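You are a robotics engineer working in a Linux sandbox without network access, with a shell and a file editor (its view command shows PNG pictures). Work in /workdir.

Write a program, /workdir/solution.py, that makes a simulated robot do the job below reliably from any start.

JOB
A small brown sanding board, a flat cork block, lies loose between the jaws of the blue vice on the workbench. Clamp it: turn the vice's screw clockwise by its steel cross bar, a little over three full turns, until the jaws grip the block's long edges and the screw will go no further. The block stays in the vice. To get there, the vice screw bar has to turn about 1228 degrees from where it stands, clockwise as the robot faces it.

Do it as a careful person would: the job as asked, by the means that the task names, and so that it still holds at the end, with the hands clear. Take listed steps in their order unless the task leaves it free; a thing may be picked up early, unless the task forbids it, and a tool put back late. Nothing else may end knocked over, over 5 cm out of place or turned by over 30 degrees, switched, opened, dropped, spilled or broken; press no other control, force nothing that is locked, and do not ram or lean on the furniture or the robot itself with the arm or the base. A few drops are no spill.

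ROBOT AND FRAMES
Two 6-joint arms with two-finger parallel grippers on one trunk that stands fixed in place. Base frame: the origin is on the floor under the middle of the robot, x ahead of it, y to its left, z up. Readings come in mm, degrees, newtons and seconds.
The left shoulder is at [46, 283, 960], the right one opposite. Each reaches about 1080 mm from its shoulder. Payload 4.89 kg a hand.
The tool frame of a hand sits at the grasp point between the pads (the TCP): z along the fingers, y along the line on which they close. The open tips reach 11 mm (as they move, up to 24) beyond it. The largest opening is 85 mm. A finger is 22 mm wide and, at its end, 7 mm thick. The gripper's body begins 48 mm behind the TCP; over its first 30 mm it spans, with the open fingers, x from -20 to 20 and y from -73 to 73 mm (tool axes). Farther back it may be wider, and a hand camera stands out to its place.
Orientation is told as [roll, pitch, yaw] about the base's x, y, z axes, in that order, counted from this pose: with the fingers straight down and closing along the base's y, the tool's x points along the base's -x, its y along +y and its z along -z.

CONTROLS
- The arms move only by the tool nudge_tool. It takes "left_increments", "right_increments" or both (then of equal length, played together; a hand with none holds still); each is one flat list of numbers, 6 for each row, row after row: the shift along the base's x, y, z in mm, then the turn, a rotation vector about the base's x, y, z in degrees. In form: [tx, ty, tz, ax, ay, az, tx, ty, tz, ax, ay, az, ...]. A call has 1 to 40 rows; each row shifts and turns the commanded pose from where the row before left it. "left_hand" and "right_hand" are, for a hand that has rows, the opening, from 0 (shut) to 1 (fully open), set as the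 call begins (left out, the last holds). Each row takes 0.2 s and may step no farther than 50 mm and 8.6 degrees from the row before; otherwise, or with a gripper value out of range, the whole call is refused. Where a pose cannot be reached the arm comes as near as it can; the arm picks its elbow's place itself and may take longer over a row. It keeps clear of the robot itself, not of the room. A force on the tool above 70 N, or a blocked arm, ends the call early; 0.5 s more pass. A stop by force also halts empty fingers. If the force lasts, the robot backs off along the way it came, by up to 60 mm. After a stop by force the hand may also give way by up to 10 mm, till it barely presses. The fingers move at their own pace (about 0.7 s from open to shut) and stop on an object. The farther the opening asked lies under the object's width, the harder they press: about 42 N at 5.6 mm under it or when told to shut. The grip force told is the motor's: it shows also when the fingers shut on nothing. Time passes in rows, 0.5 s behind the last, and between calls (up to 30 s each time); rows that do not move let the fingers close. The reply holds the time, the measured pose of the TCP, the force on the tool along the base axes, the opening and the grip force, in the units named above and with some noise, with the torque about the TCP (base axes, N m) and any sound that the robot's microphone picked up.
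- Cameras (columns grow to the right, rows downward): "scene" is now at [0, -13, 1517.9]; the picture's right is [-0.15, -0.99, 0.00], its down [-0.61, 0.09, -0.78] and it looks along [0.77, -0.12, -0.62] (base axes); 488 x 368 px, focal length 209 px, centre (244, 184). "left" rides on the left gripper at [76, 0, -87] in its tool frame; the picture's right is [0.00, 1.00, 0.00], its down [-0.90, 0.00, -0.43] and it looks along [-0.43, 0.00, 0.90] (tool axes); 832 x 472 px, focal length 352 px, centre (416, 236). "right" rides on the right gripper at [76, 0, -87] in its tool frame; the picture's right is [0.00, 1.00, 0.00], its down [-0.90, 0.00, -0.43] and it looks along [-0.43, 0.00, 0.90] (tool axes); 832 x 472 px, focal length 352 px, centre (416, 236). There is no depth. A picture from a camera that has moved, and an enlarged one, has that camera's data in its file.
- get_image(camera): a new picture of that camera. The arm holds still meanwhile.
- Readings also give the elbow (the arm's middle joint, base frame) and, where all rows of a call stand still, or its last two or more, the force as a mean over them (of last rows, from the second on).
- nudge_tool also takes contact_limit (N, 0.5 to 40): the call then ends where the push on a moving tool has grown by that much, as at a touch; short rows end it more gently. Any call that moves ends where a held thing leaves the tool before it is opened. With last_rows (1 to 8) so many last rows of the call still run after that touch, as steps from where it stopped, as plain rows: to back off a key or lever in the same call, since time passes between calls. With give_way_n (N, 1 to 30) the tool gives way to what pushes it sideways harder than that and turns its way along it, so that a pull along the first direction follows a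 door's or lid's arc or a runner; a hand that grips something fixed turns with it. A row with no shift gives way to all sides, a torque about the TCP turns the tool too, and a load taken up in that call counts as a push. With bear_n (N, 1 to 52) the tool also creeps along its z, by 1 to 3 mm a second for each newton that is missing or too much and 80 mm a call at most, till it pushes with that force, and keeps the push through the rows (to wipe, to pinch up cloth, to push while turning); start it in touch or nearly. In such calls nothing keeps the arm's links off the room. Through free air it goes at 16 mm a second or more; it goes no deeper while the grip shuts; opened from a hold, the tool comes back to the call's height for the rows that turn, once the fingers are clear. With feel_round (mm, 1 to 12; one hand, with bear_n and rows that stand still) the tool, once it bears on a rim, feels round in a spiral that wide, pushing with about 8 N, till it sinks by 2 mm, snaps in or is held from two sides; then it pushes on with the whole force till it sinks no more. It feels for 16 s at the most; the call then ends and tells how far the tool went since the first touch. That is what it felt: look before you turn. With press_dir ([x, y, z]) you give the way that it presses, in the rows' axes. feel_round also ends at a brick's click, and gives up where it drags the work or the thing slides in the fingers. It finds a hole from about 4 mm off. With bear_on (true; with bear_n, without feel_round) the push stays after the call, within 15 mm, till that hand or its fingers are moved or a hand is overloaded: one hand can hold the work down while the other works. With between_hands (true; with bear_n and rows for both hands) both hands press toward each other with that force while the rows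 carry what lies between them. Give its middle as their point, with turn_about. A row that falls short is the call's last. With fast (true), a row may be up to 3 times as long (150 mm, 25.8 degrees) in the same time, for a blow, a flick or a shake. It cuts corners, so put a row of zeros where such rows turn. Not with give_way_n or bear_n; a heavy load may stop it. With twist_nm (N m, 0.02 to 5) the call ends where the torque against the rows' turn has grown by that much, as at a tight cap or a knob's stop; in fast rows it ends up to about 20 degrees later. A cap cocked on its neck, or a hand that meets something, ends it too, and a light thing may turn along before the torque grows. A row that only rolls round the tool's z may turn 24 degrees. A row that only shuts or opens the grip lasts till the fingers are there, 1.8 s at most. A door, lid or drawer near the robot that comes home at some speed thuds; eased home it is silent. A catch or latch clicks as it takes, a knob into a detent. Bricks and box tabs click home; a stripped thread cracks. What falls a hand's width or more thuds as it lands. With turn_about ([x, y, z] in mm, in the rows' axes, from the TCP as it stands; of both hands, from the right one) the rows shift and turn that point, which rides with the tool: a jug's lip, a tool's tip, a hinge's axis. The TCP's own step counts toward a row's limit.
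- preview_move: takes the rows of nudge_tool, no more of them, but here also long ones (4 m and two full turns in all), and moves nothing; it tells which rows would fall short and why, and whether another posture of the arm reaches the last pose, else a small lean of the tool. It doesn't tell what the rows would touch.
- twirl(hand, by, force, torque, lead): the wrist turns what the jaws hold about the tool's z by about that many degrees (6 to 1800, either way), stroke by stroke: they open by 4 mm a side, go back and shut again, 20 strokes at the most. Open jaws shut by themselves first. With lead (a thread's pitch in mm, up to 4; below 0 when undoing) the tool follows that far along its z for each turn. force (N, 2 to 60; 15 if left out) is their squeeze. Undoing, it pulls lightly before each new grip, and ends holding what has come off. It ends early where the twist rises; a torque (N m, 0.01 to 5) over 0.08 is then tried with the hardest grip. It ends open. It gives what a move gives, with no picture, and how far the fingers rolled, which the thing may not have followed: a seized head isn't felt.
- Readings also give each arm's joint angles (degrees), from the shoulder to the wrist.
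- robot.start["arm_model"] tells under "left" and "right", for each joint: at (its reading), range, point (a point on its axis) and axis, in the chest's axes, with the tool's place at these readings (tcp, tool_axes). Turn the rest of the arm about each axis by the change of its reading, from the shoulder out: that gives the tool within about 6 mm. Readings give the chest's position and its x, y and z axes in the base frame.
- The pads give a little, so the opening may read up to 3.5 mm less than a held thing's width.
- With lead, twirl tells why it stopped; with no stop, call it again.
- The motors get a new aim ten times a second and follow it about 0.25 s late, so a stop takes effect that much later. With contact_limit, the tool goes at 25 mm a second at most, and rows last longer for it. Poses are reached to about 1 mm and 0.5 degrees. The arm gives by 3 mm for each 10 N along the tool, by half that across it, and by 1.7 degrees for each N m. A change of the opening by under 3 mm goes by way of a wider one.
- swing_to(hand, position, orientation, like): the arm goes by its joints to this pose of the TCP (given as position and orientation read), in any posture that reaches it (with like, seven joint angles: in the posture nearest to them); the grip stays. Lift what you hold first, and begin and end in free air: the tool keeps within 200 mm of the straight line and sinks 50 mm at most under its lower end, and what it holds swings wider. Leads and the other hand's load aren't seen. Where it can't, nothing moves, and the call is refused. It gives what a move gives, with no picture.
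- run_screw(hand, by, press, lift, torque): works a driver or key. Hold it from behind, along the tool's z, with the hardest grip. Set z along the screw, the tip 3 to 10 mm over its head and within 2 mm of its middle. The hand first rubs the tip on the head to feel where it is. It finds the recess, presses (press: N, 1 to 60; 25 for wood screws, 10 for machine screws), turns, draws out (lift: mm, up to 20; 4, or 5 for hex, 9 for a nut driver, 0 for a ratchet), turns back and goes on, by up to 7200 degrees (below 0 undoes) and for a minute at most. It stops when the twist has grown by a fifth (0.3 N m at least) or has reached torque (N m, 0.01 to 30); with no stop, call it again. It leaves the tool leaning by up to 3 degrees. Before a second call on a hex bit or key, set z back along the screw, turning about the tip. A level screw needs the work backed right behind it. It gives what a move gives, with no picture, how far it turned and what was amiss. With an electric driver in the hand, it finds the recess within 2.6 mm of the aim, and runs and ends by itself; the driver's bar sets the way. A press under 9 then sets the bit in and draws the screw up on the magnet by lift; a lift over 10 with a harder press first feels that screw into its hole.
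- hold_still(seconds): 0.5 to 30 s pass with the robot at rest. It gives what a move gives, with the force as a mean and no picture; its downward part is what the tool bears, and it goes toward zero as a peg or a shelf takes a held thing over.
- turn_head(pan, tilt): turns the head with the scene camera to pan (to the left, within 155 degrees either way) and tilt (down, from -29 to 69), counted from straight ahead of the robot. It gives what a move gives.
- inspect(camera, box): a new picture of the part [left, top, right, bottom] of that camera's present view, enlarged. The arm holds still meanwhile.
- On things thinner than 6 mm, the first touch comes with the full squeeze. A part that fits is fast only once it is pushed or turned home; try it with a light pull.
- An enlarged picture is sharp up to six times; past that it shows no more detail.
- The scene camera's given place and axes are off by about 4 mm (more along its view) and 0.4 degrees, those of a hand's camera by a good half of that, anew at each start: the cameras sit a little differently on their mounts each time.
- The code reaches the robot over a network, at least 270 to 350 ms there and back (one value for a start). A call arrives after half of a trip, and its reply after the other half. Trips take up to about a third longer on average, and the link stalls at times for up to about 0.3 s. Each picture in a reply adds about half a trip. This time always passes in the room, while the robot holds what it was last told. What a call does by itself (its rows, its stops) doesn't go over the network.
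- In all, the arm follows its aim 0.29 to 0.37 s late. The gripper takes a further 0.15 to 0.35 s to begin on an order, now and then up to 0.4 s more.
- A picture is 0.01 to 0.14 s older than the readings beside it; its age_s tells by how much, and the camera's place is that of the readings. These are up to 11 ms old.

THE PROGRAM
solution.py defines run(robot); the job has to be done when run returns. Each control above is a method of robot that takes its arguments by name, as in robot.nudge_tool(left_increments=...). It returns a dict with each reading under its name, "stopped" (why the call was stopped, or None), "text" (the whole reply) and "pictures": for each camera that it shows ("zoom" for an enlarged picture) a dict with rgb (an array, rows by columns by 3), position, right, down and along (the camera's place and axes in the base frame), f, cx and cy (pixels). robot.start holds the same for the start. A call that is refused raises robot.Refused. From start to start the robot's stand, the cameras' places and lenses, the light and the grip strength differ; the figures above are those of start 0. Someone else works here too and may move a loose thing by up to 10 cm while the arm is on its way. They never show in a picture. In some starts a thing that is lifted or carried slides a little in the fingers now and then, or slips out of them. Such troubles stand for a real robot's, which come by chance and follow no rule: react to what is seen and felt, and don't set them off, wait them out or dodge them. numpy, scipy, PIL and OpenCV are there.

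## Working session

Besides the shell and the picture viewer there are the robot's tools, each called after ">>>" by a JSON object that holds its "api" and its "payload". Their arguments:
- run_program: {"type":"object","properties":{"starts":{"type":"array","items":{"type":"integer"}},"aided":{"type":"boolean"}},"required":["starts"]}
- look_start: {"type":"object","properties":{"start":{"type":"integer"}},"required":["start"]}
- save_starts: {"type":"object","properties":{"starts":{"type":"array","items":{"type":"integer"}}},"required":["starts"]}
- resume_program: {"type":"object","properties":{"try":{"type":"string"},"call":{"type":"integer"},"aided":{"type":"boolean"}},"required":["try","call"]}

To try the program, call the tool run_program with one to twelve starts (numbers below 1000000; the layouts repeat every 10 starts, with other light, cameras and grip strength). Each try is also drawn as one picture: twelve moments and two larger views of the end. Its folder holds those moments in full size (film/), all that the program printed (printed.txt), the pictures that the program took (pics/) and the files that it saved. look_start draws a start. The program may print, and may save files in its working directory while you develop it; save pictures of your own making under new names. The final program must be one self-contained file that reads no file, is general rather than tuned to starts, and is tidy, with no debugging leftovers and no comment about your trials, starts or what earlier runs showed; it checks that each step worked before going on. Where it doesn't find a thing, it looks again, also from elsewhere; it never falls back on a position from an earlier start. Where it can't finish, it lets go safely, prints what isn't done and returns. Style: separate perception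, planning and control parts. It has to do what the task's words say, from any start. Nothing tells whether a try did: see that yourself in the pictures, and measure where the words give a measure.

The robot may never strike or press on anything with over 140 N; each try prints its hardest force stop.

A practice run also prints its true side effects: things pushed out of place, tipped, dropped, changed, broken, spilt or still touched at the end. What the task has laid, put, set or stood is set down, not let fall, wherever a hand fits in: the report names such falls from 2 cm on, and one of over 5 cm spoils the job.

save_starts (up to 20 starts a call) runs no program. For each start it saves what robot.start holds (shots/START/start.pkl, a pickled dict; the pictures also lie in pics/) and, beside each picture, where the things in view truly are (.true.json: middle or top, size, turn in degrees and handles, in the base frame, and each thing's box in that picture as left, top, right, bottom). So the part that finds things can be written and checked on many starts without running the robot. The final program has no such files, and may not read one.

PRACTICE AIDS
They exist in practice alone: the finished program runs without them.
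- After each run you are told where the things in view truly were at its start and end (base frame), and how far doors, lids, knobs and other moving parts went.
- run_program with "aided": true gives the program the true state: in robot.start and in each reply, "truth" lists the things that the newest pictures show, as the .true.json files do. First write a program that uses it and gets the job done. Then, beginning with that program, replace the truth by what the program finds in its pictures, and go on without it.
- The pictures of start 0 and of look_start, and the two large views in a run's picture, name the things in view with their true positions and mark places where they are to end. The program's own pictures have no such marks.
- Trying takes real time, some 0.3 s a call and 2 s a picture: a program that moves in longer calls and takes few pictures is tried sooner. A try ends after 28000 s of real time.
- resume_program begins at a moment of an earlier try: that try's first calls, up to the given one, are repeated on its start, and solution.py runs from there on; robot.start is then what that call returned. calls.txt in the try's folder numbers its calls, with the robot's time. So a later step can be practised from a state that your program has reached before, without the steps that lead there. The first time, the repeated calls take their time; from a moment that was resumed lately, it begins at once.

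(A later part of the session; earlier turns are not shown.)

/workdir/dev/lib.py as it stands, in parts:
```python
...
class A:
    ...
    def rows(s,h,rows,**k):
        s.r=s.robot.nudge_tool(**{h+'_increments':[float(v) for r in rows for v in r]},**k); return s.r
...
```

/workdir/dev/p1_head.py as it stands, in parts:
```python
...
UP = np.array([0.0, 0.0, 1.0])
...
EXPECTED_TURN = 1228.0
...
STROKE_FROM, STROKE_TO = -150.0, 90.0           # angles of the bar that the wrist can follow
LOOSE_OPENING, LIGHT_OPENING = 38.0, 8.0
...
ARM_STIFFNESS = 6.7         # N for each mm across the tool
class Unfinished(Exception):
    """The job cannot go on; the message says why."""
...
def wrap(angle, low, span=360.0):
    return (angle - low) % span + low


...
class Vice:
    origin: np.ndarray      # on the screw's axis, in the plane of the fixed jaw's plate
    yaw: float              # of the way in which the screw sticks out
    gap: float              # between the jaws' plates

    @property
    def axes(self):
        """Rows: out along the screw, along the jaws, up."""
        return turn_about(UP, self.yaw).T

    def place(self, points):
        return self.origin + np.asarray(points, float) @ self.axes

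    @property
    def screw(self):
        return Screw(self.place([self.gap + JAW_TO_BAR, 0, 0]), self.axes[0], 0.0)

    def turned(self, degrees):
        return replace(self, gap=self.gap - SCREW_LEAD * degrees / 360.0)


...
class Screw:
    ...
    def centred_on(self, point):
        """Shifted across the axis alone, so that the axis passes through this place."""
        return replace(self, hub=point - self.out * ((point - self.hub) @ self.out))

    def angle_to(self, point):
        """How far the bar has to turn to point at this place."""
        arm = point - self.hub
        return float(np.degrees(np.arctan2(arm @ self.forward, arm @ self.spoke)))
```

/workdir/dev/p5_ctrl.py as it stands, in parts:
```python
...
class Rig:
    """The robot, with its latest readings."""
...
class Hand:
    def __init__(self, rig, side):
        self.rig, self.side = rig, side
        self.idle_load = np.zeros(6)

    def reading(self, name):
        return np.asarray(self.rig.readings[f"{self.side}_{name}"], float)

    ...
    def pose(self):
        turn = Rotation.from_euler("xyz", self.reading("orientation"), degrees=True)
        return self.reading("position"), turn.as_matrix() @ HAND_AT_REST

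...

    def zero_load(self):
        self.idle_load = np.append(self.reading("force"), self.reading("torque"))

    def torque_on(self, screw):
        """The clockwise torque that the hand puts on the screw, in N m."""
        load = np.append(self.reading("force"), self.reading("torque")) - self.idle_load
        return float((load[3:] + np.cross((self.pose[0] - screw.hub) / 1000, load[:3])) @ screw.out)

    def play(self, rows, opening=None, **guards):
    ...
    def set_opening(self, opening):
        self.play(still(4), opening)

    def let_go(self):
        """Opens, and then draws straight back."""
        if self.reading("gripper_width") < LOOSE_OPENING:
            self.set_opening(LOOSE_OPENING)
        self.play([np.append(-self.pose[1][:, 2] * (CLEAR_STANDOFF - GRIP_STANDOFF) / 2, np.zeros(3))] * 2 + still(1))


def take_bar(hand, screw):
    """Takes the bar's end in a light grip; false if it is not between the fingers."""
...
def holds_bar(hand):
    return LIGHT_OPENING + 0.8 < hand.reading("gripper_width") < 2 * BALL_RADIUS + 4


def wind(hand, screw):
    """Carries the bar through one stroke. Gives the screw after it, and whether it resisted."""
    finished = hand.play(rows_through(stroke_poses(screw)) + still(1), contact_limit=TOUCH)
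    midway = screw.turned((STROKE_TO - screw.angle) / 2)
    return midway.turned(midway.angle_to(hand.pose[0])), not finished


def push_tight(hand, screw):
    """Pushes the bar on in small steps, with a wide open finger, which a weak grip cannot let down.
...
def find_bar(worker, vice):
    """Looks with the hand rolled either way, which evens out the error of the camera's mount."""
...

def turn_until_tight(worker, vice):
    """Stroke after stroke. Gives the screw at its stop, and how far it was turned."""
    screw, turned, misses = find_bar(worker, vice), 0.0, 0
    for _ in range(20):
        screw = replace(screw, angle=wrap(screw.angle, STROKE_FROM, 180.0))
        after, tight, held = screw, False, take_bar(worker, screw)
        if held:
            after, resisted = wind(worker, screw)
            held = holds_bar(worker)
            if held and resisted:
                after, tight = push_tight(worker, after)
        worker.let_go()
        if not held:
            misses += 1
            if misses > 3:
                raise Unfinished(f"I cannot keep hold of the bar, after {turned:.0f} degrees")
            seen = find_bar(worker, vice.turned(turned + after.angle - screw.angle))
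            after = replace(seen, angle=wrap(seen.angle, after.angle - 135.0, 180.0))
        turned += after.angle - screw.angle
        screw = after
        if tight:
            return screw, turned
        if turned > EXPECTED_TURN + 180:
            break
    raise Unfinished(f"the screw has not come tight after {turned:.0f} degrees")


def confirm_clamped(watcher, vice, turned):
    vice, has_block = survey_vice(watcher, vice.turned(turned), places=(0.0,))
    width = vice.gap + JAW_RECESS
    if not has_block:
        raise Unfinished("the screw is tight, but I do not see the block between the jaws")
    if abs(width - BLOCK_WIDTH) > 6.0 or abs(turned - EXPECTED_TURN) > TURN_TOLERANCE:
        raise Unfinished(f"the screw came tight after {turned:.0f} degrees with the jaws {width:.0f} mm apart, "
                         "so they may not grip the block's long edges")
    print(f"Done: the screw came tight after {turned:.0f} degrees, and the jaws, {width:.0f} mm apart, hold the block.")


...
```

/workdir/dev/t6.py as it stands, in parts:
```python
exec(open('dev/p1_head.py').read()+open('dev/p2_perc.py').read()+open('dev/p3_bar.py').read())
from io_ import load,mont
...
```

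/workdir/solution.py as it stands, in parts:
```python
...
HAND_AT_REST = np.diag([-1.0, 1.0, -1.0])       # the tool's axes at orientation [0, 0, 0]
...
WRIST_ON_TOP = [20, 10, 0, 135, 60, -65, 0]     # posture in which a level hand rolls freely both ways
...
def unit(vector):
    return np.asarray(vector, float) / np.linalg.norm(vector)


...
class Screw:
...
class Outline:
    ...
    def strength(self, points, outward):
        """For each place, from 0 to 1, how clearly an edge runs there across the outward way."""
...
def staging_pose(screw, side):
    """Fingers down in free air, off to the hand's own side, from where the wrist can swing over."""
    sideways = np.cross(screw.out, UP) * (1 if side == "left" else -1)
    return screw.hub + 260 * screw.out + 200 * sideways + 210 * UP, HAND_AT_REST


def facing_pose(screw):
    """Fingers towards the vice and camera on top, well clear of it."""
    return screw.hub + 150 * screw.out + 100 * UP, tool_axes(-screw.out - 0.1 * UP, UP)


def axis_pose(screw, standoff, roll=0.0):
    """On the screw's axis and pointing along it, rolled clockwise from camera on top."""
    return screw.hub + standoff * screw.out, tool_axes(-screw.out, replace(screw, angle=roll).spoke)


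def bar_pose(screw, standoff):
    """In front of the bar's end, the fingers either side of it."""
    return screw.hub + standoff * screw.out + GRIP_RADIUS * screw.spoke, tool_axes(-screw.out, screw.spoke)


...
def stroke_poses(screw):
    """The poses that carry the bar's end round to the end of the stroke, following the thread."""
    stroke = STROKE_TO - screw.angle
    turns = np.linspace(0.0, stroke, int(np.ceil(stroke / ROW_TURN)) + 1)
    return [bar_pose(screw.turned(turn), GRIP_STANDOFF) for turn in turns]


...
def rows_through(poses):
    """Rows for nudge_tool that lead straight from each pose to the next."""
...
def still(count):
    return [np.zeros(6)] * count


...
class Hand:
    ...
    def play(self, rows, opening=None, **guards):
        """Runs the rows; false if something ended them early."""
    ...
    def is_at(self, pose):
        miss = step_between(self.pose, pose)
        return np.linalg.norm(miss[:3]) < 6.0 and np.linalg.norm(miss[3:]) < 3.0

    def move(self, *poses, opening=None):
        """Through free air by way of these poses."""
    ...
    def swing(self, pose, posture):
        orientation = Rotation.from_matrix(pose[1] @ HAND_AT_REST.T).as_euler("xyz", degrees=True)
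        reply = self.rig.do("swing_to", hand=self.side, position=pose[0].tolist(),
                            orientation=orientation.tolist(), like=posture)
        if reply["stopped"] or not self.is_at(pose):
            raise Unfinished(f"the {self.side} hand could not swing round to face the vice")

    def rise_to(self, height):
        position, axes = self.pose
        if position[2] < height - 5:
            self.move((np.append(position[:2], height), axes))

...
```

View /workdir/runs/011_start101/film.png

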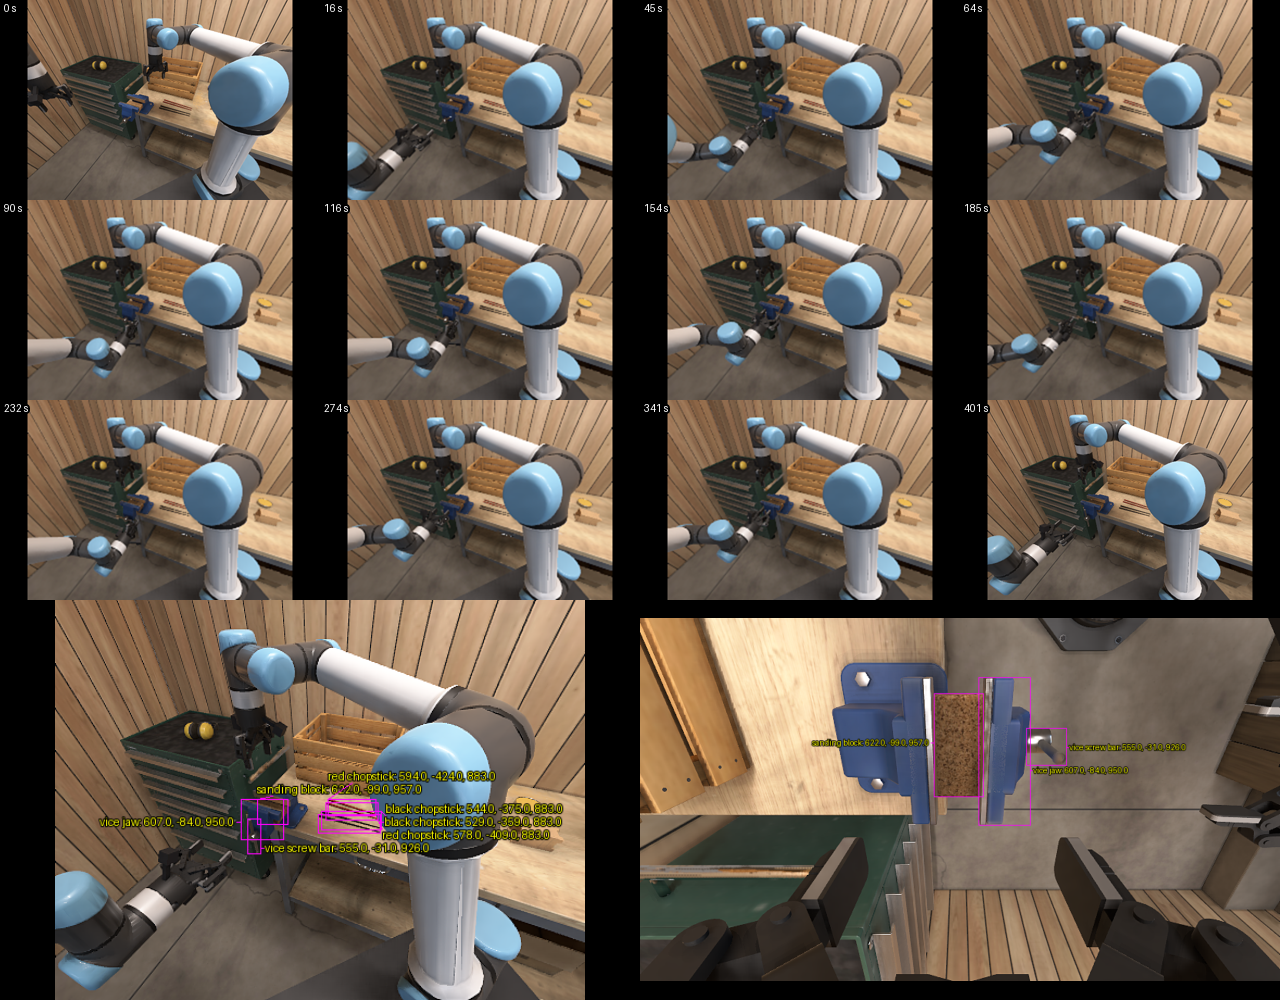

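```bash
cd /workdir && python3 - <<'EOF'
def sub(f,old,new):
    s=open(f).read(); assert s.count(old)==1,(f,old,s.count(old)); open(f,'w').write(s.replace(old,new))
p1,p3,p4,p5=('dev/p1_head.py','dev/p3_bar.py','dev/p4_plan.py','dev/p5_ctrl.py')
sub(p5,'''    def zero_load(self):
        self.idle_load = np.append(self.reading("force"), self.reading("torque"))

    def torque_on(self, screw):
        """The clockwise torque that the hand puts on the screw, in N m."""
        load = np.append(self.reading("force"), self.reading("torque")) - self.idle_load
        return float((load[3:] + np.cross((self.pose[0] - screw.hub) / 1000, load[:3])) @ screw.out)
''','''    @property
    def load(self):
        """The force and the torque on the tool, as two rows."""
        return np.array([self.reading("force"), self.reading("torque")]) - self.idle_load

    def zero_load(self):
        self.idle_load = self.idle_load + self.load

    def torque_on(self, screw):
        """The clockwise torque that the hand puts on the screw, in N m."""
        force, torque = self.load
        return float((torque + np.cross((self.pose[0] - screw.hub) / 1000, force)) @ screw.out)
''')
sub(p5,"self.idle_load = np.zeros(6)","self.idle_load = np.zeros((2, 3))")
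sub(p5,'''    return midway.turned(midway.angle_to(hand.pose[0])), not finished
''','''    screw = midway.turned(midway.angle_to(hand.pose[0]))
    if not finished:    # a pull along the bar shows that the axis lies a little farther that way
        pull = hand.load[0] @ screw.spoke
        screw = screw.centred_on(screw.hub + screw.spoke * np.clip(pull / ARM_STIFFNESS, -2.0, 2.0))
    return screw, not finished
''')
s=open(p5).read()
old=s[s.index("def turn_until_tight"):s.index("def confirm_clamped")]
new='''def turn_until_tight(worker, vice):
    """Stroke after stroke. Gives the screw at its stop, and how far it was turned."""
    screw, turned, setbacks = find_bar(worker, vice), 0.0, 0
    while turned < EXPECTED_TURN + 360.0 and setbacks < 5:
        screw = replace(screw, angle=wrap(screw.angle, STROKE_FROM, 180.0))
        after, tight, held = screw, False, take_bar(worker, screw)
        if held:
            after, resisted = wind(worker, screw)
            held = holds_bar(worker)
            if held and resisted:
                after, tight = push_tight(worker, after)
        worker.let_go()
        if not held:
            seen = find_bar(worker, vice.turned(turned + after.angle - screw.angle))
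            after = replace(seen, angle=wrap(seen.angle, after.angle - 135.0, 180.0))
        progress, screw = after.angle - screw.angle, after
        turned += progress
        if tight:
            return screw, turned
        if progress < 10.0:
            setbacks += 1
    raise Unfinished(f"I could not bring the screw tight; it has turned {turned:.0f} degrees")


'''
open(p5,'w').write(s.replace(old,new))
EOF
cat > dev/hooks.py <<'EOF'


# ---- dev only
np.set_printoptions(precision=1,suppress=True,linewidth=200,legacy='1.25')
_R={}
_LOG=[]
_print=print
def _truth(name):
    T=_R['rig'].readings.get('truth')
    if not T: return None
    T=T['things'] if isinstance(T,dict) else T
    return next((t for t in T if t['name']==name),None)
def _log(*a):
    _LOG.append(' '.join(str(x) for x in a)); open('log.txt','w').write('\n'.join(_LOG)+'\n')
def _wrapf(name,fmt):
    f=globals()[name]
    def g(*a,**k):
        out=f(*a,**k)
        try: _log('%6.1f'%_R['rig'].readings['clock'],name,fmt(out,*a))
        except Exception as e: _log(name,'dbg fail',repr(e))
        return out
    globals()[name]=g
def _err(s):
    t=_truth('vice screw bar')
    if not t: return s.hub
    return np.array([s.out,np.cross(UP,s.out),UP])@(s.hub-t['centre']),round(3828-t['now'],1)
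_init=Rig.__init__
def _i(self,robot): _init(self,robot); _R['rig']=self
Rig.__init__=_i
#INJECT
_wrapf('recognise_vice',lambda o,*a:(_err(o[0].screw),round(o[0].yaw,1),round(o[0].gap,1),round(o[1],2)))
_wrapf('survey_vice',lambda o,*a:(_err(o[0].screw),round(o[0].yaw,2),round(o[0].gap,1),o[1]))
_wrapf('cork_in_vice',lambda o,*a:o)
_wrapf('fit_bar',lambda o,*a:(_err(o[0]),round(o[0].angle,1),round(o[1],2)))
def _h(h): return float(h.reading('gripper_width')),float(h.reading('grasp_force')),h.pose[1].T@h.reading('force')
_wrapf('take_bar',lambda o,h,s:(bool(o),round(s.angle,1),_h(h)))
_wrapf('wind',lambda o,h,s:(round(o[0].angle,1),o[1],_err(o[0]),_h(h)))
_wrapf('push_tight',lambda o,h,s:(round(o[0].angle,1),o[1],_err(o[0]),_h(h)))
_p=Hand.play
def _pl(h,rows,opening=None,**k):
    ok=_p(h,rows,opening,**k)
    if not ok: _log('STOP',h.rig.readings['stopped'][:90])
    return ok
Hand.play=_pl
EOF
cat > dev/build.sh <<'EOF'
cd /workdir; cat dev/p1_head.py dev/p2_perc.py dev/p3_bar.py dev/p4_plan.py dev/p5_ctrl.py > solution.py
if [ "$1" = dev ]; then
  if [ -n "$2" ]; then sed "/^#INJECT/r $2" dev/hooks.py >> solution.py; else cat dev/hooks.py >> solution.py; fi
fi
python3 -m py_compile solution.py
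EOF
cat > dev/inj1.py <<'EOF'
# faults: first looks fail, first bar angle wrong, early stops at extreme angles, a lost grip
_N={}
def _n(k): _N[k]=_N.get(k,0)+1; return _N[k]
_rv=recognise_vice
_bp=blue_patches
def blue_patches(view): return [] if _n('bp')<=2 else _bp(view)
_ck=cork_in_vice
def cork_in_vice(v,vice):
    o=_ck(v,vice); _log('  real cork',o); return (0.,0.) if _n('ck') in (1,2,4) else o
_rb=recognise_bar
def recognise_bar(views,vice):
    k=_n('rb'); s=_rb(views,vice); _log('  real bar',None if s is None else (_err(s),s.angle))
    if k<=2: return None
    if k==3: return replace(s,angle=s.angle+16)
    if k==4: return replace(s,angle=s.angle+40)
    return s
_w=wind
def wind(hand,screw):
    global STROKE_TO
    k=_n('w')
    early={1:screw.angle+4,3:88.,6:-60.}.get(k)
    if k==5:
        STROKE_TO=10.; o=_w(hand,screw); STROKE_TO=90.
        hand.set_opening(LOOSE_OPENING); return o[0].turned(20),True
    if early is None or early<=screw.angle: return _w(hand,screw)
    STROKE_TO=early; o=_w(hand,screw); STROKE_TO=90.
    return o[0],True
EOF
sh dev/build.sh dev dev/inj1.py
```

```text
(no output)
```

>>> {"api": "run_program", "payload": {"starts": [100,101,105], "aided": true}}

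```text
start 100: the program ran to its end; ended at 478 s after 180 calls; force stops 0; side effects: none; picture: runs/012_start100/film.png
truly, at the start (base frame, mm): vice screw bar middle [540.0, -88.0, 926.0], turned to 3828.0 degrees (shut 0.0, open 200.0); sanding block middle [614.0, -162.0, 957.0], turned 45.0 degrees; vice jaw middle [593.0, -141.0, 950.0], slid to 63.8 (shut 0.0, open 80.0); black chopstick middle [529.0, -430.0, 883.0], turned -133.0 degrees; black chopstick middle [544.0, -446.0, 883.0], turned -134.0 degrees; red chopstick middle [578.0, -480.0, 883.0], turned -137.0 degrees; red chopstick middle [594.0, -495.0, 883.0], turned -138.0 degrees
truly, at the end (base frame, mm): vice screw bar middle [555.0, -102.0, 926.0], turned to 2609.6 degrees (shut 0.0, open 200.0); sanding block middle [622.0, -170.0, 957.0], turned 45.0 degrees; vice jaw middle [607.0, -155.0, 950.0], slid to 43.5 (shut 0.0, open 80.0); black chopstick middle [529.0, -430.0, 883.0], turned -133.0 degrees; black chopstick middle [544.0, -446.0, 883.0], turned -134.0 degrees; red chopstick middle [578.0, -480.0, 883.0], turned -137.0 degrees; red chopstick middle [594.0, -495.0, 883.0], turned -138.0 degrees
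truly, parts that move: vice screw bar turns from 0 (shut) to 200 (open) degrees: 3828 at the start, 2609.6 to 3828 on the way, 2609.6 at the end; vice jaw slides from 0 (shut) to 80 (open) mm: 63.8 at the start, 43.5 to 63.8 on the way, 43.5 at the end; left finishing bench drawer slides from 0 (shut) to 385 (open) mm: 0 at the start, 0 to 0 on the way, 0 at the end
Done: the screw came tight after 1203 degrees, and the jaws, 62 mm apart, hold the block.

start 101: the program ran to its end; ended at 454 s after 162 calls; force stops 0; side effects: none; picture: runs/012_start101/film.png
truly, at the start (base frame, mm): vice screw bar middle [540.0, -17.0, 926.0], turned to 3828.0 degrees (shut 0.0, open 200.0); sanding block middle [614.0, -91.0, 957.0], turned 45.0 degrees; vice jaw middle [593.0, -70.0, 950.0], slid to 63.8 (shut 0.0, open 80.0); black chopstick middle [529.0, -359.0, 883.0], turned -133.0 degrees; black chopstick middle [544.0, -375.0, 883.0], turned -134.0 degrees; red chopstick middle [578.0, -409.0, 883.0], turned -137.0 degrees; red chopstick middle [594.0, -424.0, 883.0], turned -138.0 degrees; wooden crate middle [827.0, -516.0, 985.0], turned -135.0 degrees
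truly, at the end (base frame, mm): vice screw bar middle [555.0, -31.0, 926.0], turned to 2609.6 degrees (shut 0.0, open 200.0); sanding block middle [622.0, -99.0, 957.0], turned 45.0 degrees; vice jaw middle [607.0, -84.0, 950.0], slid to 43.5 (shut 0.0, open 80.0); black chopstick middle [529.0, -359.0, 883.0], turned -133.0 degrees; black chopstick middle [544.0, -375.0, 883.0], turned -134.0 degrees; red chopstick middle [578.0, -409.0, 883.0], turned -137.0 degrees; red chopstick middle [594.0, -424.0, 883.0], turned -138.0 degrees
truly, parts that move: vice screw bar turns from 0 (shut) to 200 (open) degrees: 3828 at the start, 2609.6 to 3828 on the way, 2609.6 at the end; vice jaw slides from 0 (shut) to 80 (open) mm: 63.8 at the start, 43.5 to 63.8 on the way, 43.5 at the end; left finishing bench drawer slides from 0 (shut) to 385 (open) mm: 0 at the start, 0 to 0 on the way, 0 at the end
Done: the screw came tight after 1204 degrees, and the jaws, 62 mm apart, hold the block.

start 105: the program ran to its end; ended at 475 s after 172 calls; force stops 0; side effects: none; picture: runs/012_start105/film.png
truly, at the start (base frame, mm): vice screw bar middle [505.0, -52.0, 926.0], turned to 3828.0 degrees (shut 0.0, open 200.0); sanding block middle [579.0, -127.0, 957.0], turned 45.0 degrees; vice jaw middle [558.0, -105.0, 950.0], slid to 63.8 (shut 0.0, open 80.0); black chopstick middle [493.0, -395.0, 883.0], turned -133.0 degrees; black chopstick middle [509.0, -410.0, 883.0], turned -134.0 degrees; red chopstick middle [543.0, -444.0, 883.0], turned -137.0 degrees; red chopstick middle [559.0, -460.0, 883.0], turned -138.0 degrees; wooden crate middle [792.0, -552.0, 985.0], turned -135.0 degrees
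truly, at the end (base frame, mm): vice screw bar middle [519.0, -67.0, 926.0], turned to 2609.5 degrees (shut 0.0, open 200.0); sanding block middle [587.0, -135.0, 957.0], turned 45.0 degrees; vice jaw middle [572.0, -120.0, 950.0], slid to 43.5 (shut 0.0, open 80.0); black chopstick middle [493.0, -395.0, 883.0], turned -133.0 degrees; black chopstick middle [509.0, -410.0, 883.0], turned -134.0 degrees; red chopstick middle [543.0, -444.0, 883.0], turned -137.0 degrees; red chopstick middle [559.0, -460.0, 883.0], turned -138.0 degrees
truly, parts that move: vice screw bar turns from 0 (shut) to 200 (open) degrees: 3828 at the start, 2609.5 to 3828 on the way, 2609.5 at the end; vice jaw slides from 0 (shut) to 80 (open) mm: 63.8 at the start, 43.5 to 63.8 on the way, 43.5 at the end
Done: the screw came tight after 1203 degrees, and the jaws, 61 mm apart, hold the block.
```

```bash
cd /workdir && ls runs/012_start100; cat runs/012_start100/log.txt 2>/dev/null | cut -c1-170 || find runs/012_start100 -name 'log*'
```

```text
calls.txt
film
film.png
log.txt
pics
printed.txt
solution.py
   7.5 recognise_vice ((array([-3. , -7.4, -0.7]), 0.0), 134.8, 67.6, 0.9)
  real cork (109.0, 0.9980009995002499)
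  14.8 cork_in_vice (0.0, 0.0)
  real cork (109.0, 0.993503248375812)
  20.9 cork_in_vice (0.0, 0.0)
  real cork (109.0, 0.9903381642512077)
  27.1 cork_in_vice (109.0, 0.9903381642512077)
  27.1 survey_vice ((array([-0.9,  2.8,  4. ]), 0.0), 135.3, 64.7, True)
  47.3 fit_bar ((array([ 0.6, -0.1,  1.8]), 0.0), 41.9, 3.52)
  real bar ((array([-0.9, -0.1,  1.8]), 0.0), 41.93427445837034)
  67.4 fit_bar ((array([-1.2, -0.4,  1.2]), 0.0), 42.2, 3.34)
  real bar ((array([-0.9, -0.4,  1.2]), 0.0), 42.216439157245325)
  82.9 fit_bar ((array([-0.2,  0.4,  1.9]), 0.0), 42.1, 3.87)
  real bar ((array([-0.9,  0.4,  1.9]), 0.0), 42.110900021705326)
STOP stopped in row 1 (left hand): the force on the tool changed by as much as was asked; the c
  94.1 take_bar (False, -121.9, (38.2, 0.7, array([-0.1, -0.4, -0.1])))
 111.5 fit_bar ((array([ 1.1, -0.4,  1.5]), 2.6), 44.8, 3.5)
  real bar ((array([-0.9, -0.4,  1.5]), 2.6), 44.77172548677269)
 125.6 take_bar (False, -95.2, (7.5, 0.1, array([ 0.6, -0.7,  0.3])))
 144.3 fit_bar ((array([ 0.1, -0.5,  1.7]), 2.6), 44.8, 3.57)
  real bar ((array([-1.3, -0.5,  1.7]), 2.6), 44.806137398404324)
 159.6 take_bar (True, -135.2, (12.2, 24.4, array([ 0. , -0.8, -1. ])))
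 161.0 wind (-131.7, True, (array([-1.4, -0.5,  1.7]), 7.3), (12.2, 24.0, array([-1.7, -3.5,  0.7])))
 182.8 push_tight (-105.4, False, (array([-1.1,  0.2,  1.7]), 33.1), (85.0, 0.1, array([ 0.5, -0.4,  0.3])))
 197.1 take_bar (True, -105.4, (11.9, 23.8, array([-0.3,  0.4, -1.3])))
 208.2 wind (87.0, False, (array([-1.5,  0.2,  1.7]), 224.0), (11.9, 23.2, array([ 0.3, -2.7, -5. ])))
 224.8 take_bar (True, -93.0, (12.0, 23.3, array([ 3.4,  0.5, -1.1])))
 235.2 wind (87.9, True, (array([-1. , -0.6,  1.7]), 404.9), (12.0, 23.6, array([-2. , -0.2, -6.9])))
 257.8 push_tight (113.6, False, (array([-1.4, -0.6,  1.7]), 430.2), (85.4, 0.1, array([ 0.5, -1. , -0.7])))
 271.0 take_bar (True, -66.4, (12.1, 23.8, array([-0.9, -0.3, -0.7])))
STOP stopped in row 10 (left hand): the force on the tool changed by as much as was asked; the 
 275.4 wind (-4.2, True, (array([-1. , -0.5,  0.5]), 493.6), (12.1, 24.1, array([-8.2,  2.8,  0.2])))
 297.5 push_tight (21.2, False, (array([-1.4, -0.5,  0.5]), 518.6), (85.1, 0.0, array([-0.5, -0.6, -0.4])))
 307.0 take_bar (True, 21.2, (12.1, 23.7, array([ 0.1,  1. , -0.2])))
 310.4 wind (40.7, True, (array([-1.8, -0.5,  0.5]), 518.4), (37.7, 0.0, array([-0.4, -0.2, -1.4])))
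 326.6 fit_bar ((array([ 0.8, -0.3,  1.9]), 518.4), 20.4, 3.2)
  real bar ((array([-1.1, -0.3,  1.9]), 518.4), 20.403924598593186)
 339.0 take_bar (True, 20.4, (11.7, 24.7, array([1. , 2.8, 0.5])))
 343.7 wind (90.3, False, (array([-0.8, -0.3,  1.9]), 587.2), (11.7, 24.3, array([ 2.7, -2.9,  0.6])))
 359.0 take_bar (True, -89.7, (12.1, 23.9, array([-0.5,  0.6, -0.2])))
 369.3 wind (87.4, False, (array([-1. , -0.3,  1.9]), 764.3), (12.1, 23.5, array([ 3.8, -3.3, -7.7])))
 385.8 take_bar (True, -92.6, (12.3, 24.7, array([-0.4,  0.3,  0.2])))
 396.3 wind (90.1, False, (array([-1.2, -0.4,  1.9]), 946.8), (12.3, 24.3, array([ 0.2, -3.4,  3.5])))
 412.6 take_bar (True, -89.9, (11.9, 23.3, array([0.7, 0.2, 0.4])))
 423.0 wind (87.7, False, (array([-1.3, -0.4,  1.9]), 1124.4), (11.9, 23.7, array([ 2.7, -3.1,  0.4])))
 439.4 take_bar (True, -92.3, (11.9, 23.6, array([0.4, 0.7, 0.4])))
STOP stopped in row 14 (left hand): the force on the tool changed by as much as was asked; the 
 445.3 wind (-3.0, True, (array([-0.7,  0.3,  2. ]), 1215.1), (11.9, 23.9, array([ 0.5,  2.5, -0.1])))
 468.5 push_tight (1.3, True, (array([-0.8,  0.3,  2. ]), 1218.4), (85.4, 0.0, array([-0.2,  0.1, -0.3])))
  real cork (109.0, 0.9937328632980806)
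 474.1 cork_in_vice (0.0, 0.0)
  real cork (108.0, 0.9943639291465378)
 477.7 cork_in_vice (108.0, 0.9943639291465378)
 477.7 survey_vice ((array([-0.7,  4.4,  6. ]), 1218.4), 135.31, 44.0, True)
```

View /workdir/runs/012_start105/film.png

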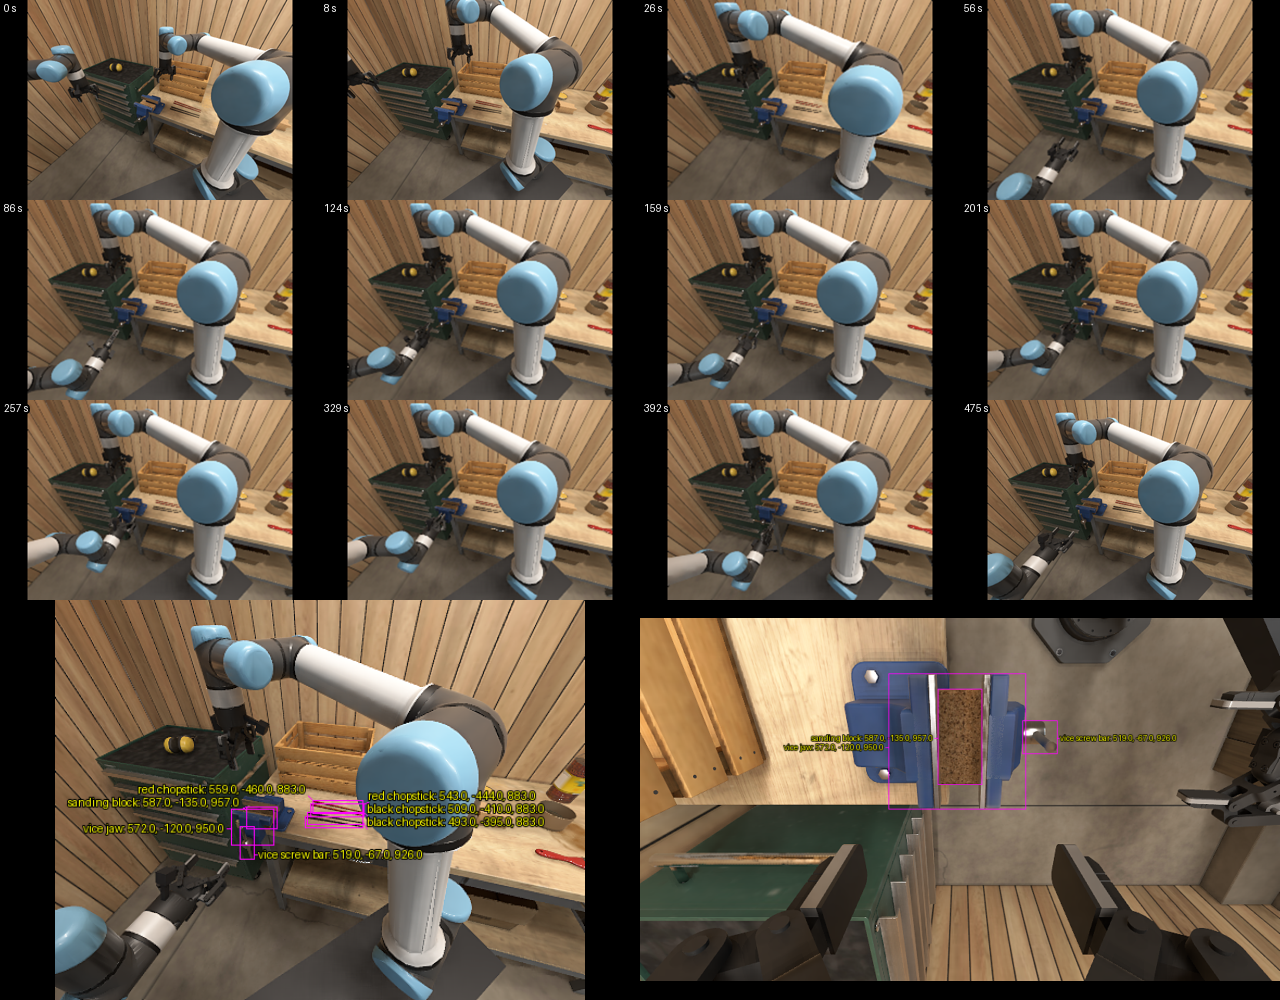

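```bash
cd /workdir && sh dev/build.sh && cat >> solution.py <<'EOF'


def run(robot):
    rig = Rig(robot)
    np.set_printoptions(precision=0, suppress=True, linewidth=200)
    left, right = Hand(rig, "left"), Hand(rig, "right")
    screw = Screw(np.array([540., 40., 1150.]), unit([-1, -1, 0]), 0.0)
    try:
        left.move((np.array([520., 420., 1250.]), HAND_AT_REST))
        st = staging_pose(screw, "right"); print("staging", st[0])
        right.rise_to(st[0][2]); right.move(st)
        right.swing(facing_pose(screw), WRIST_ON_TOP); print("swung", right.reading("joint angles"))
        for roll in (0, 90, -90):
            right.move(axis_pose(screw, 100), axis_pose(screw, 100, roll)); print(roll, right.reading("joint angles"))
        s = replace(screw, angle=-148.)
        right.move(axis_pose(s, 50), bar_pose(s, 50), bar_pose(s, 10)); print(-148, right.reading("joint angles"))
        print(right.play(rows_through(stroke_poses(s)) + still(2)), right.is_at(stroke_poses(s)[-1]), right.reading("joint angles"))
    except (Unfinished, robot.Refused) as e:
        print("FAIL", e, right.reading("joint angles"))
EOF
```

```text
(no output)
```

>>> {"api": "run_program", "payload": {"starts": [0], "aided": true}}

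```text
start 0: the program ran to its end; ended at 38 s after 9 calls; force stops 0; side effects: none; picture: runs/013_start0/film.png
truly, at the start (base frame, mm): vice screw bar middle [540.0, -88.0, 926.0], turned to 3828.0 degrees (shut 0.0, open 200.0); sanding block middle [614.0, -162.0, 957.0], turned 45.0 degrees; vice jaw middle [593.0, -141.0, 950.0], slid to 63.8 (shut 0.0, open 80.0); black chopstick middle [529.0, -430.0, 883.0], turned -133.0 degrees; black chopstick middle [544.0, -446.0, 883.0], turned -134.0 degrees; red chopstick middle [578.0, -480.0, 883.0], turned -137.0 degrees; red chopstick middle [594.0, -495.0, 883.0], turned -138.0 degrees
truly, at the end (base frame, mm): vice screw bar middle [540.0, -88.0, 926.0], turned to 3828.0 degrees (shut 0.0, open 200.0); vice jaw middle [593.0, -141.0, 950.0], slid to 63.8 (shut 0.0, open 80.0)
truly, parts that move: vice screw bar turns from 0 (shut) to 200 (open) degrees: 3828 at the start, 3828 to 3828 on the way, 3828 at the end; vice jaw slides from 0 (shut) to 80 (open) mm: 63.8 at the start, 63.8 to 63.8 on the way, 63.8 at the end
staging [ 498. -285. 1360.]
swung [ 13. -19.   0. 108.  -8. -58.  -3.]
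0 [ 18. -10.   0. 120.  19. -64.  -0.]
90 [ 18. -10.   0. 119.  19. -63.  90.]
-90 [ 18. -10.   0. 119.  19. -63. -90.]
-148 [  30.    7.    0.  113.   30.  -75. -148.]
True True [ 15.   5.   0. 105.  20. -60.  90.]
```

```bash
cd /workdir && sh dev/build.sh && wc -l solution.py && awk 'length>120{print FILENAME": "FNR": "length}' solution.py; python3 -m pyflakes solution.py 2>&1 | head; python3 - <<'EOF'
import re,ast
s=open('/workdir/solution.py').read()
t=ast.parse(s)
names=set()
for n in ast.walk(t):
    if isinstance(n,(ast.FunctionDef,ast.ClassDef)): names.add(n.name)
for n in t.body:
    if isinstance(n,ast.Assign):
        for x in ast.walk(n.targets[0]):
            if isinstance(x,ast.Name): names.add(x.id)
print('used once only:',[n for n in names if len(re.findall(r'\b'+n+r'\b',s))<2])
print([l for l in s.splitlines() if re.search(r'open\(|truth|print\(',l)])
EOF
sed -n '/^# -* control/,$p' solution.py | sed -n '85,260p'
```

```text
680 solution.py
python3.13: No module named pyflakes
used once only: ['run']
['    print(f"Done: the screw came tight after {turned:.0f} degrees, and the jaws, {width:.0f} mm apart, hold the block.")', '        print(f"The block is not known to be clamped: {reason}.")']
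    def rise_to(self, height):
        position, axes = self.pose
        if position[2] < height - 5:
            self.move((np.append(position[:2], height), axes))

    def set_opening(self, opening):
        self.play(still(4), opening)

    def let_go(self):
        """Opens, and then draws straight back."""
        if self.reading("gripper_width") < LOOSE_OPENING:
            self.set_opening(LOOSE_OPENING)
        self.play([np.append(-self.pose[1][:, 2] * (CLEAR_STANDOFF - GRIP_STANDOFF) / 2, np.zeros(3))] * 2 + still(1))


def take_bar(hand, screw):
    """Takes the bar's end in a light grip; false if it is not between the fingers."""
    hand.move(axis_pose(screw, CLEAR_STANDOFF), bar_pose(screw, CLEAR_STANDOFF), opening=LOOSE_OPENING)
    if not hand.play(rows_through([hand.pose, bar_pose(screw, GRIP_STANDOFF)]) + still(3), contact_limit=TOUCH):
        return False
    hand.zero_load()
    hand.set_opening(LIGHT_OPENING)
    return holds_bar(hand)


def holds_bar(hand):
    return LIGHT_OPENING + 0.8 < hand.reading("gripper_width") < 2 * BALL_RADIUS + 4


def wind(hand, screw):
    """Carries the bar through one stroke. Gives the screw after it, and whether it resisted."""
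    finished = hand.play(rows_through(stroke_poses(screw)) + still(1), contact_limit=TOUCH)
    midway = screw.turned((STROKE_TO - screw.angle) / 2)
    screw = midway.turned(midway.angle_to(hand.pose[0]))
    if not finished:    # a pull along the bar shows that the axis lies a little farther that way
        pull = hand.load[0] @ screw.spoke
        screw = screw.centred_on(screw.hub + screw.spoke * np.clip(pull / ARM_STIFFNESS, -2.0, 2.0))
    return screw, not finished


def push_tight(hand, screw):
    """Pushes the bar on in small steps, with a wide open finger, which a weak grip cannot let down.

    Gives the screw after it, and whether it stood still under the full torque.
    """
    hand.set_opening(FULL_OPENING)
    first, lead, advance, firm_steps = screw, -3.0, 0.0, 0
    aim = push_pose(screw, lead)
    hand.move(aim)
    for _ in range(30):
        missing = TIGHT_TORQUE - hand.torque_on(screw)
        firm_steps = firm_steps + 1 if missing < 0.2 and advance < 0.3 else 0
        if firm_steps == 2 or screw.angle - first.angle > 25.0:
            break
        missing_force = 1000 * missing / BALL_AT
        lead += float(np.clip(1.5 * missing_force / ARM_STIFFNESS, 0.0, 4.0))
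        last, aim = aim, push_pose(screw, lead)
        if not hand.play(rows_through([last, aim]) + still(3)):
            aim = hand.pose
            break
        advance = max(screw.angle_to(hand.pose[0] - PUSH_OFFSET * screw.forward), 0.0)
        screw = screw.turned(advance)
        lead -= np.radians(advance) * GRIP_RADIUS
    hand.play(rows_through([aim, push_pose(screw, 0.0), push_pose(screw, -15.0), bar_pose(screw, GRIP_STANDOFF)]))
    return screw, firm_steps == 2


# ------------------------------------------------------------------------------ the job

def find_vice(rig):
    """Roughly, with the head's camera; if need be with the hands out of the way and looking round."""
    for attempt, pan in enumerate((None, 0, -30, 30, -60, 60)):
        if attempt == 1:
            for side in ("left", "right"):
                Hand(rig, side).rise_to(rig.readings[f"{side}_position"][2] + 120)
        if pan is not None:
            rig.do("turn_head", pan=pan, tilt=40)
        view = rig.view("scene")
        for box in blue_patches(view)[:3]:
            vice, overlap = recognise_vice(rig.close_up(view, box))
            if overlap > 0.65:
                return vice
    raise Unfinished("I cannot find the vice")


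def survey_vice(watcher, vice, places):
    """Looks down from these places along the screw, the last over the jaws; else again from higher up.

    Gives the vice, and whether the block lies lengthwise between its jaws and fills the gap.
    """
    seen = False
    for height in (240.0, 270.0, 300.0):
        views = []
        for out in places:
            pose = overhead_pose(vice, vice.gap / 2 + out, height)
            watcher.rise_to(pose[0][2])
            watcher.move(pose, opening=FULL_OPENING)
            views.append(watcher.view())
        fitted, overlap = fit_vice(views, vice, rounds=3)
        if overlap > 0.75:
            vice, seen = fitted, True
            length, filled = cork_in_vice(views[-1], vice)
            if length > (BLOCK_LENGTH + BLOCK_WIDTH) / 2 and filled > 0.6:
                return vice, True
    if not seen:
        raise Unfinished("I cannot make out the vice from above")
    return vice, False


def find_bar(worker, vice):
    """Looks with the hand rolled either way, which evens out the error of the camera's mount."""
    for standoff, rolls in ((LOOK_STANDOFF, (0, 90, -90)), (LOOK_STANDOFF + 30, (0, 120, -120)),
                            (LOOK_STANDOFF - 15, (0, 60, -60))):
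        views = []
        for roll in rolls:
            worker.move(axis_pose(vice.screw, standoff), axis_pose(vice.screw, standoff, roll), opening=FULL_OPENING)
            views.append(worker.view())
        screw = recognise_bar(views, vice)
        if screw is not None:
            return screw
    raise Unfinished("I cannot make out the screw's bar")


def turn_until_tight(worker, vice):
    """Stroke after stroke. Gives the screw at its stop, and how far it was turned."""
    screw, turned, setbacks = find_bar(worker, vice), 0.0, 0
    while turned < EXPECTED_TURN + 360.0 and setbacks < 5:
        screw = replace(screw, angle=wrap(screw.angle, STROKE_FROM, 180.0))
        after, tight, held = screw, False, take_bar(worker, screw)
        if held:
            after, resisted = wind(worker, screw)
            held = holds_bar(worker)
            if held and resisted:
                after, tight = push_tight(worker, after)
        worker.let_go()
        if not held:
            seen = find_bar(worker, vice.turned(turned + after.angle - screw.angle))
            after = replace(seen, angle=wrap(seen.angle, after.angle - 135.0, 180.0))
        progress, screw = after.angle - screw.angle, after
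        turned += progress
        if tight:
            return screw, turned
        if progress < 10.0:
            setbacks += 1
    raise Unfinished(f"I could not bring the screw tight; it has turned {turned:.0f} degrees")


def confirm_clamped(watcher, vice, turned):
    vice, has_block = survey_vice(watcher, vice.turned(turned), places=(0.0,))
    width = vice.gap + JAW_RECESS
    if not has_block:
        raise Unfinished("the screw is tight, but I do not see the block between the jaws")
    if abs(width - BLOCK_WIDTH) > 6.0 or abs(turned - EXPECTED_TURN) > TURN_TOLERANCE:
        raise Unfinished(f"the screw came tight after {turned:.0f} degrees with the jaws {width:.0f} mm apart, "
                         "so they may not grip the block's long edges")
    print(f"Done: the screw came tight after {turned:.0f} degrees, and the jaws, {width:.0f} mm apart, hold the block.")


def run(robot):
    rig = Rig(robot)
    at_bar = None
    try:
        vice = find_vice(rig)
        worker, watcher = (Hand(rig, side) for side in choose_hands(vice))
        vice, has_block = survey_vice(watcher, vice, places=(70.0, 0.0))
        if not has_block:
            raise Unfinished("I do not see the block lying lengthwise between the jaws")

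        staging = staging_pose(vice.screw, worker.side)
        worker.rise_to(staging[0][2])
        worker.move(staging)
        worker.swing(facing_pose(vice.screw), WRIST_ON_TOP)

        at_bar = worker
        screw, turned = turn_until_tight(worker, vice)
        at_bar = None
```

```bash
cd /workdir && python3 - <<'EOF'
def sub(f,old,new):
    s=open(f).read(); assert s.count(old)==1,(f,old,s.count(old)); open(f,'w').write(s.replace(old,new))
p5='dev/p5_ctrl.py'
sub(p5,"Pushes the bar on in small steps, with a wide open finger, which a weak grip cannot let down.","Pushes the bar on in small steps with one finger of the wide open hand, which needs no grip strength.")
sub(p5,'''    Gives the screw after it, and whether it stood still under the full torque.
''','''    Gives the screw after it, and whether it stood still under the full torque. A bar that
    moves on freely is left for the next stroke.
''')
sub(p5,'''def confirm_clamped(watcher, vice, turned):
''','''def confirm_clamped(watcher, vice, turned):
    """Checks from above that the jaws have closed to the block's width with the block between them."""
''')
EOF
sh dev/build.sh; md5sum solution.py; tail -12 solution.py
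```

```text
fc13885887f6906274d71a1662c08fa4  solution.py
        worker.move(staging)
        worker.swing(facing_pose(vice.screw), WRIST_ON_TOP)

        at_bar = worker
        screw, turned = turn_until_tight(worker, vice)
        at_bar = None
        worker.move(axis_pose(screw, LOOK_STANDOFF), facing_pose(screw), opening=FULL_OPENING)
        confirm_clamped(watcher, vice, turned)
    except (Unfinished, robot.Refused) as reason:
        print(f"The block is not known to be clamped: {reason}.")
        if at_bar:
            at_bar.let_go()
```

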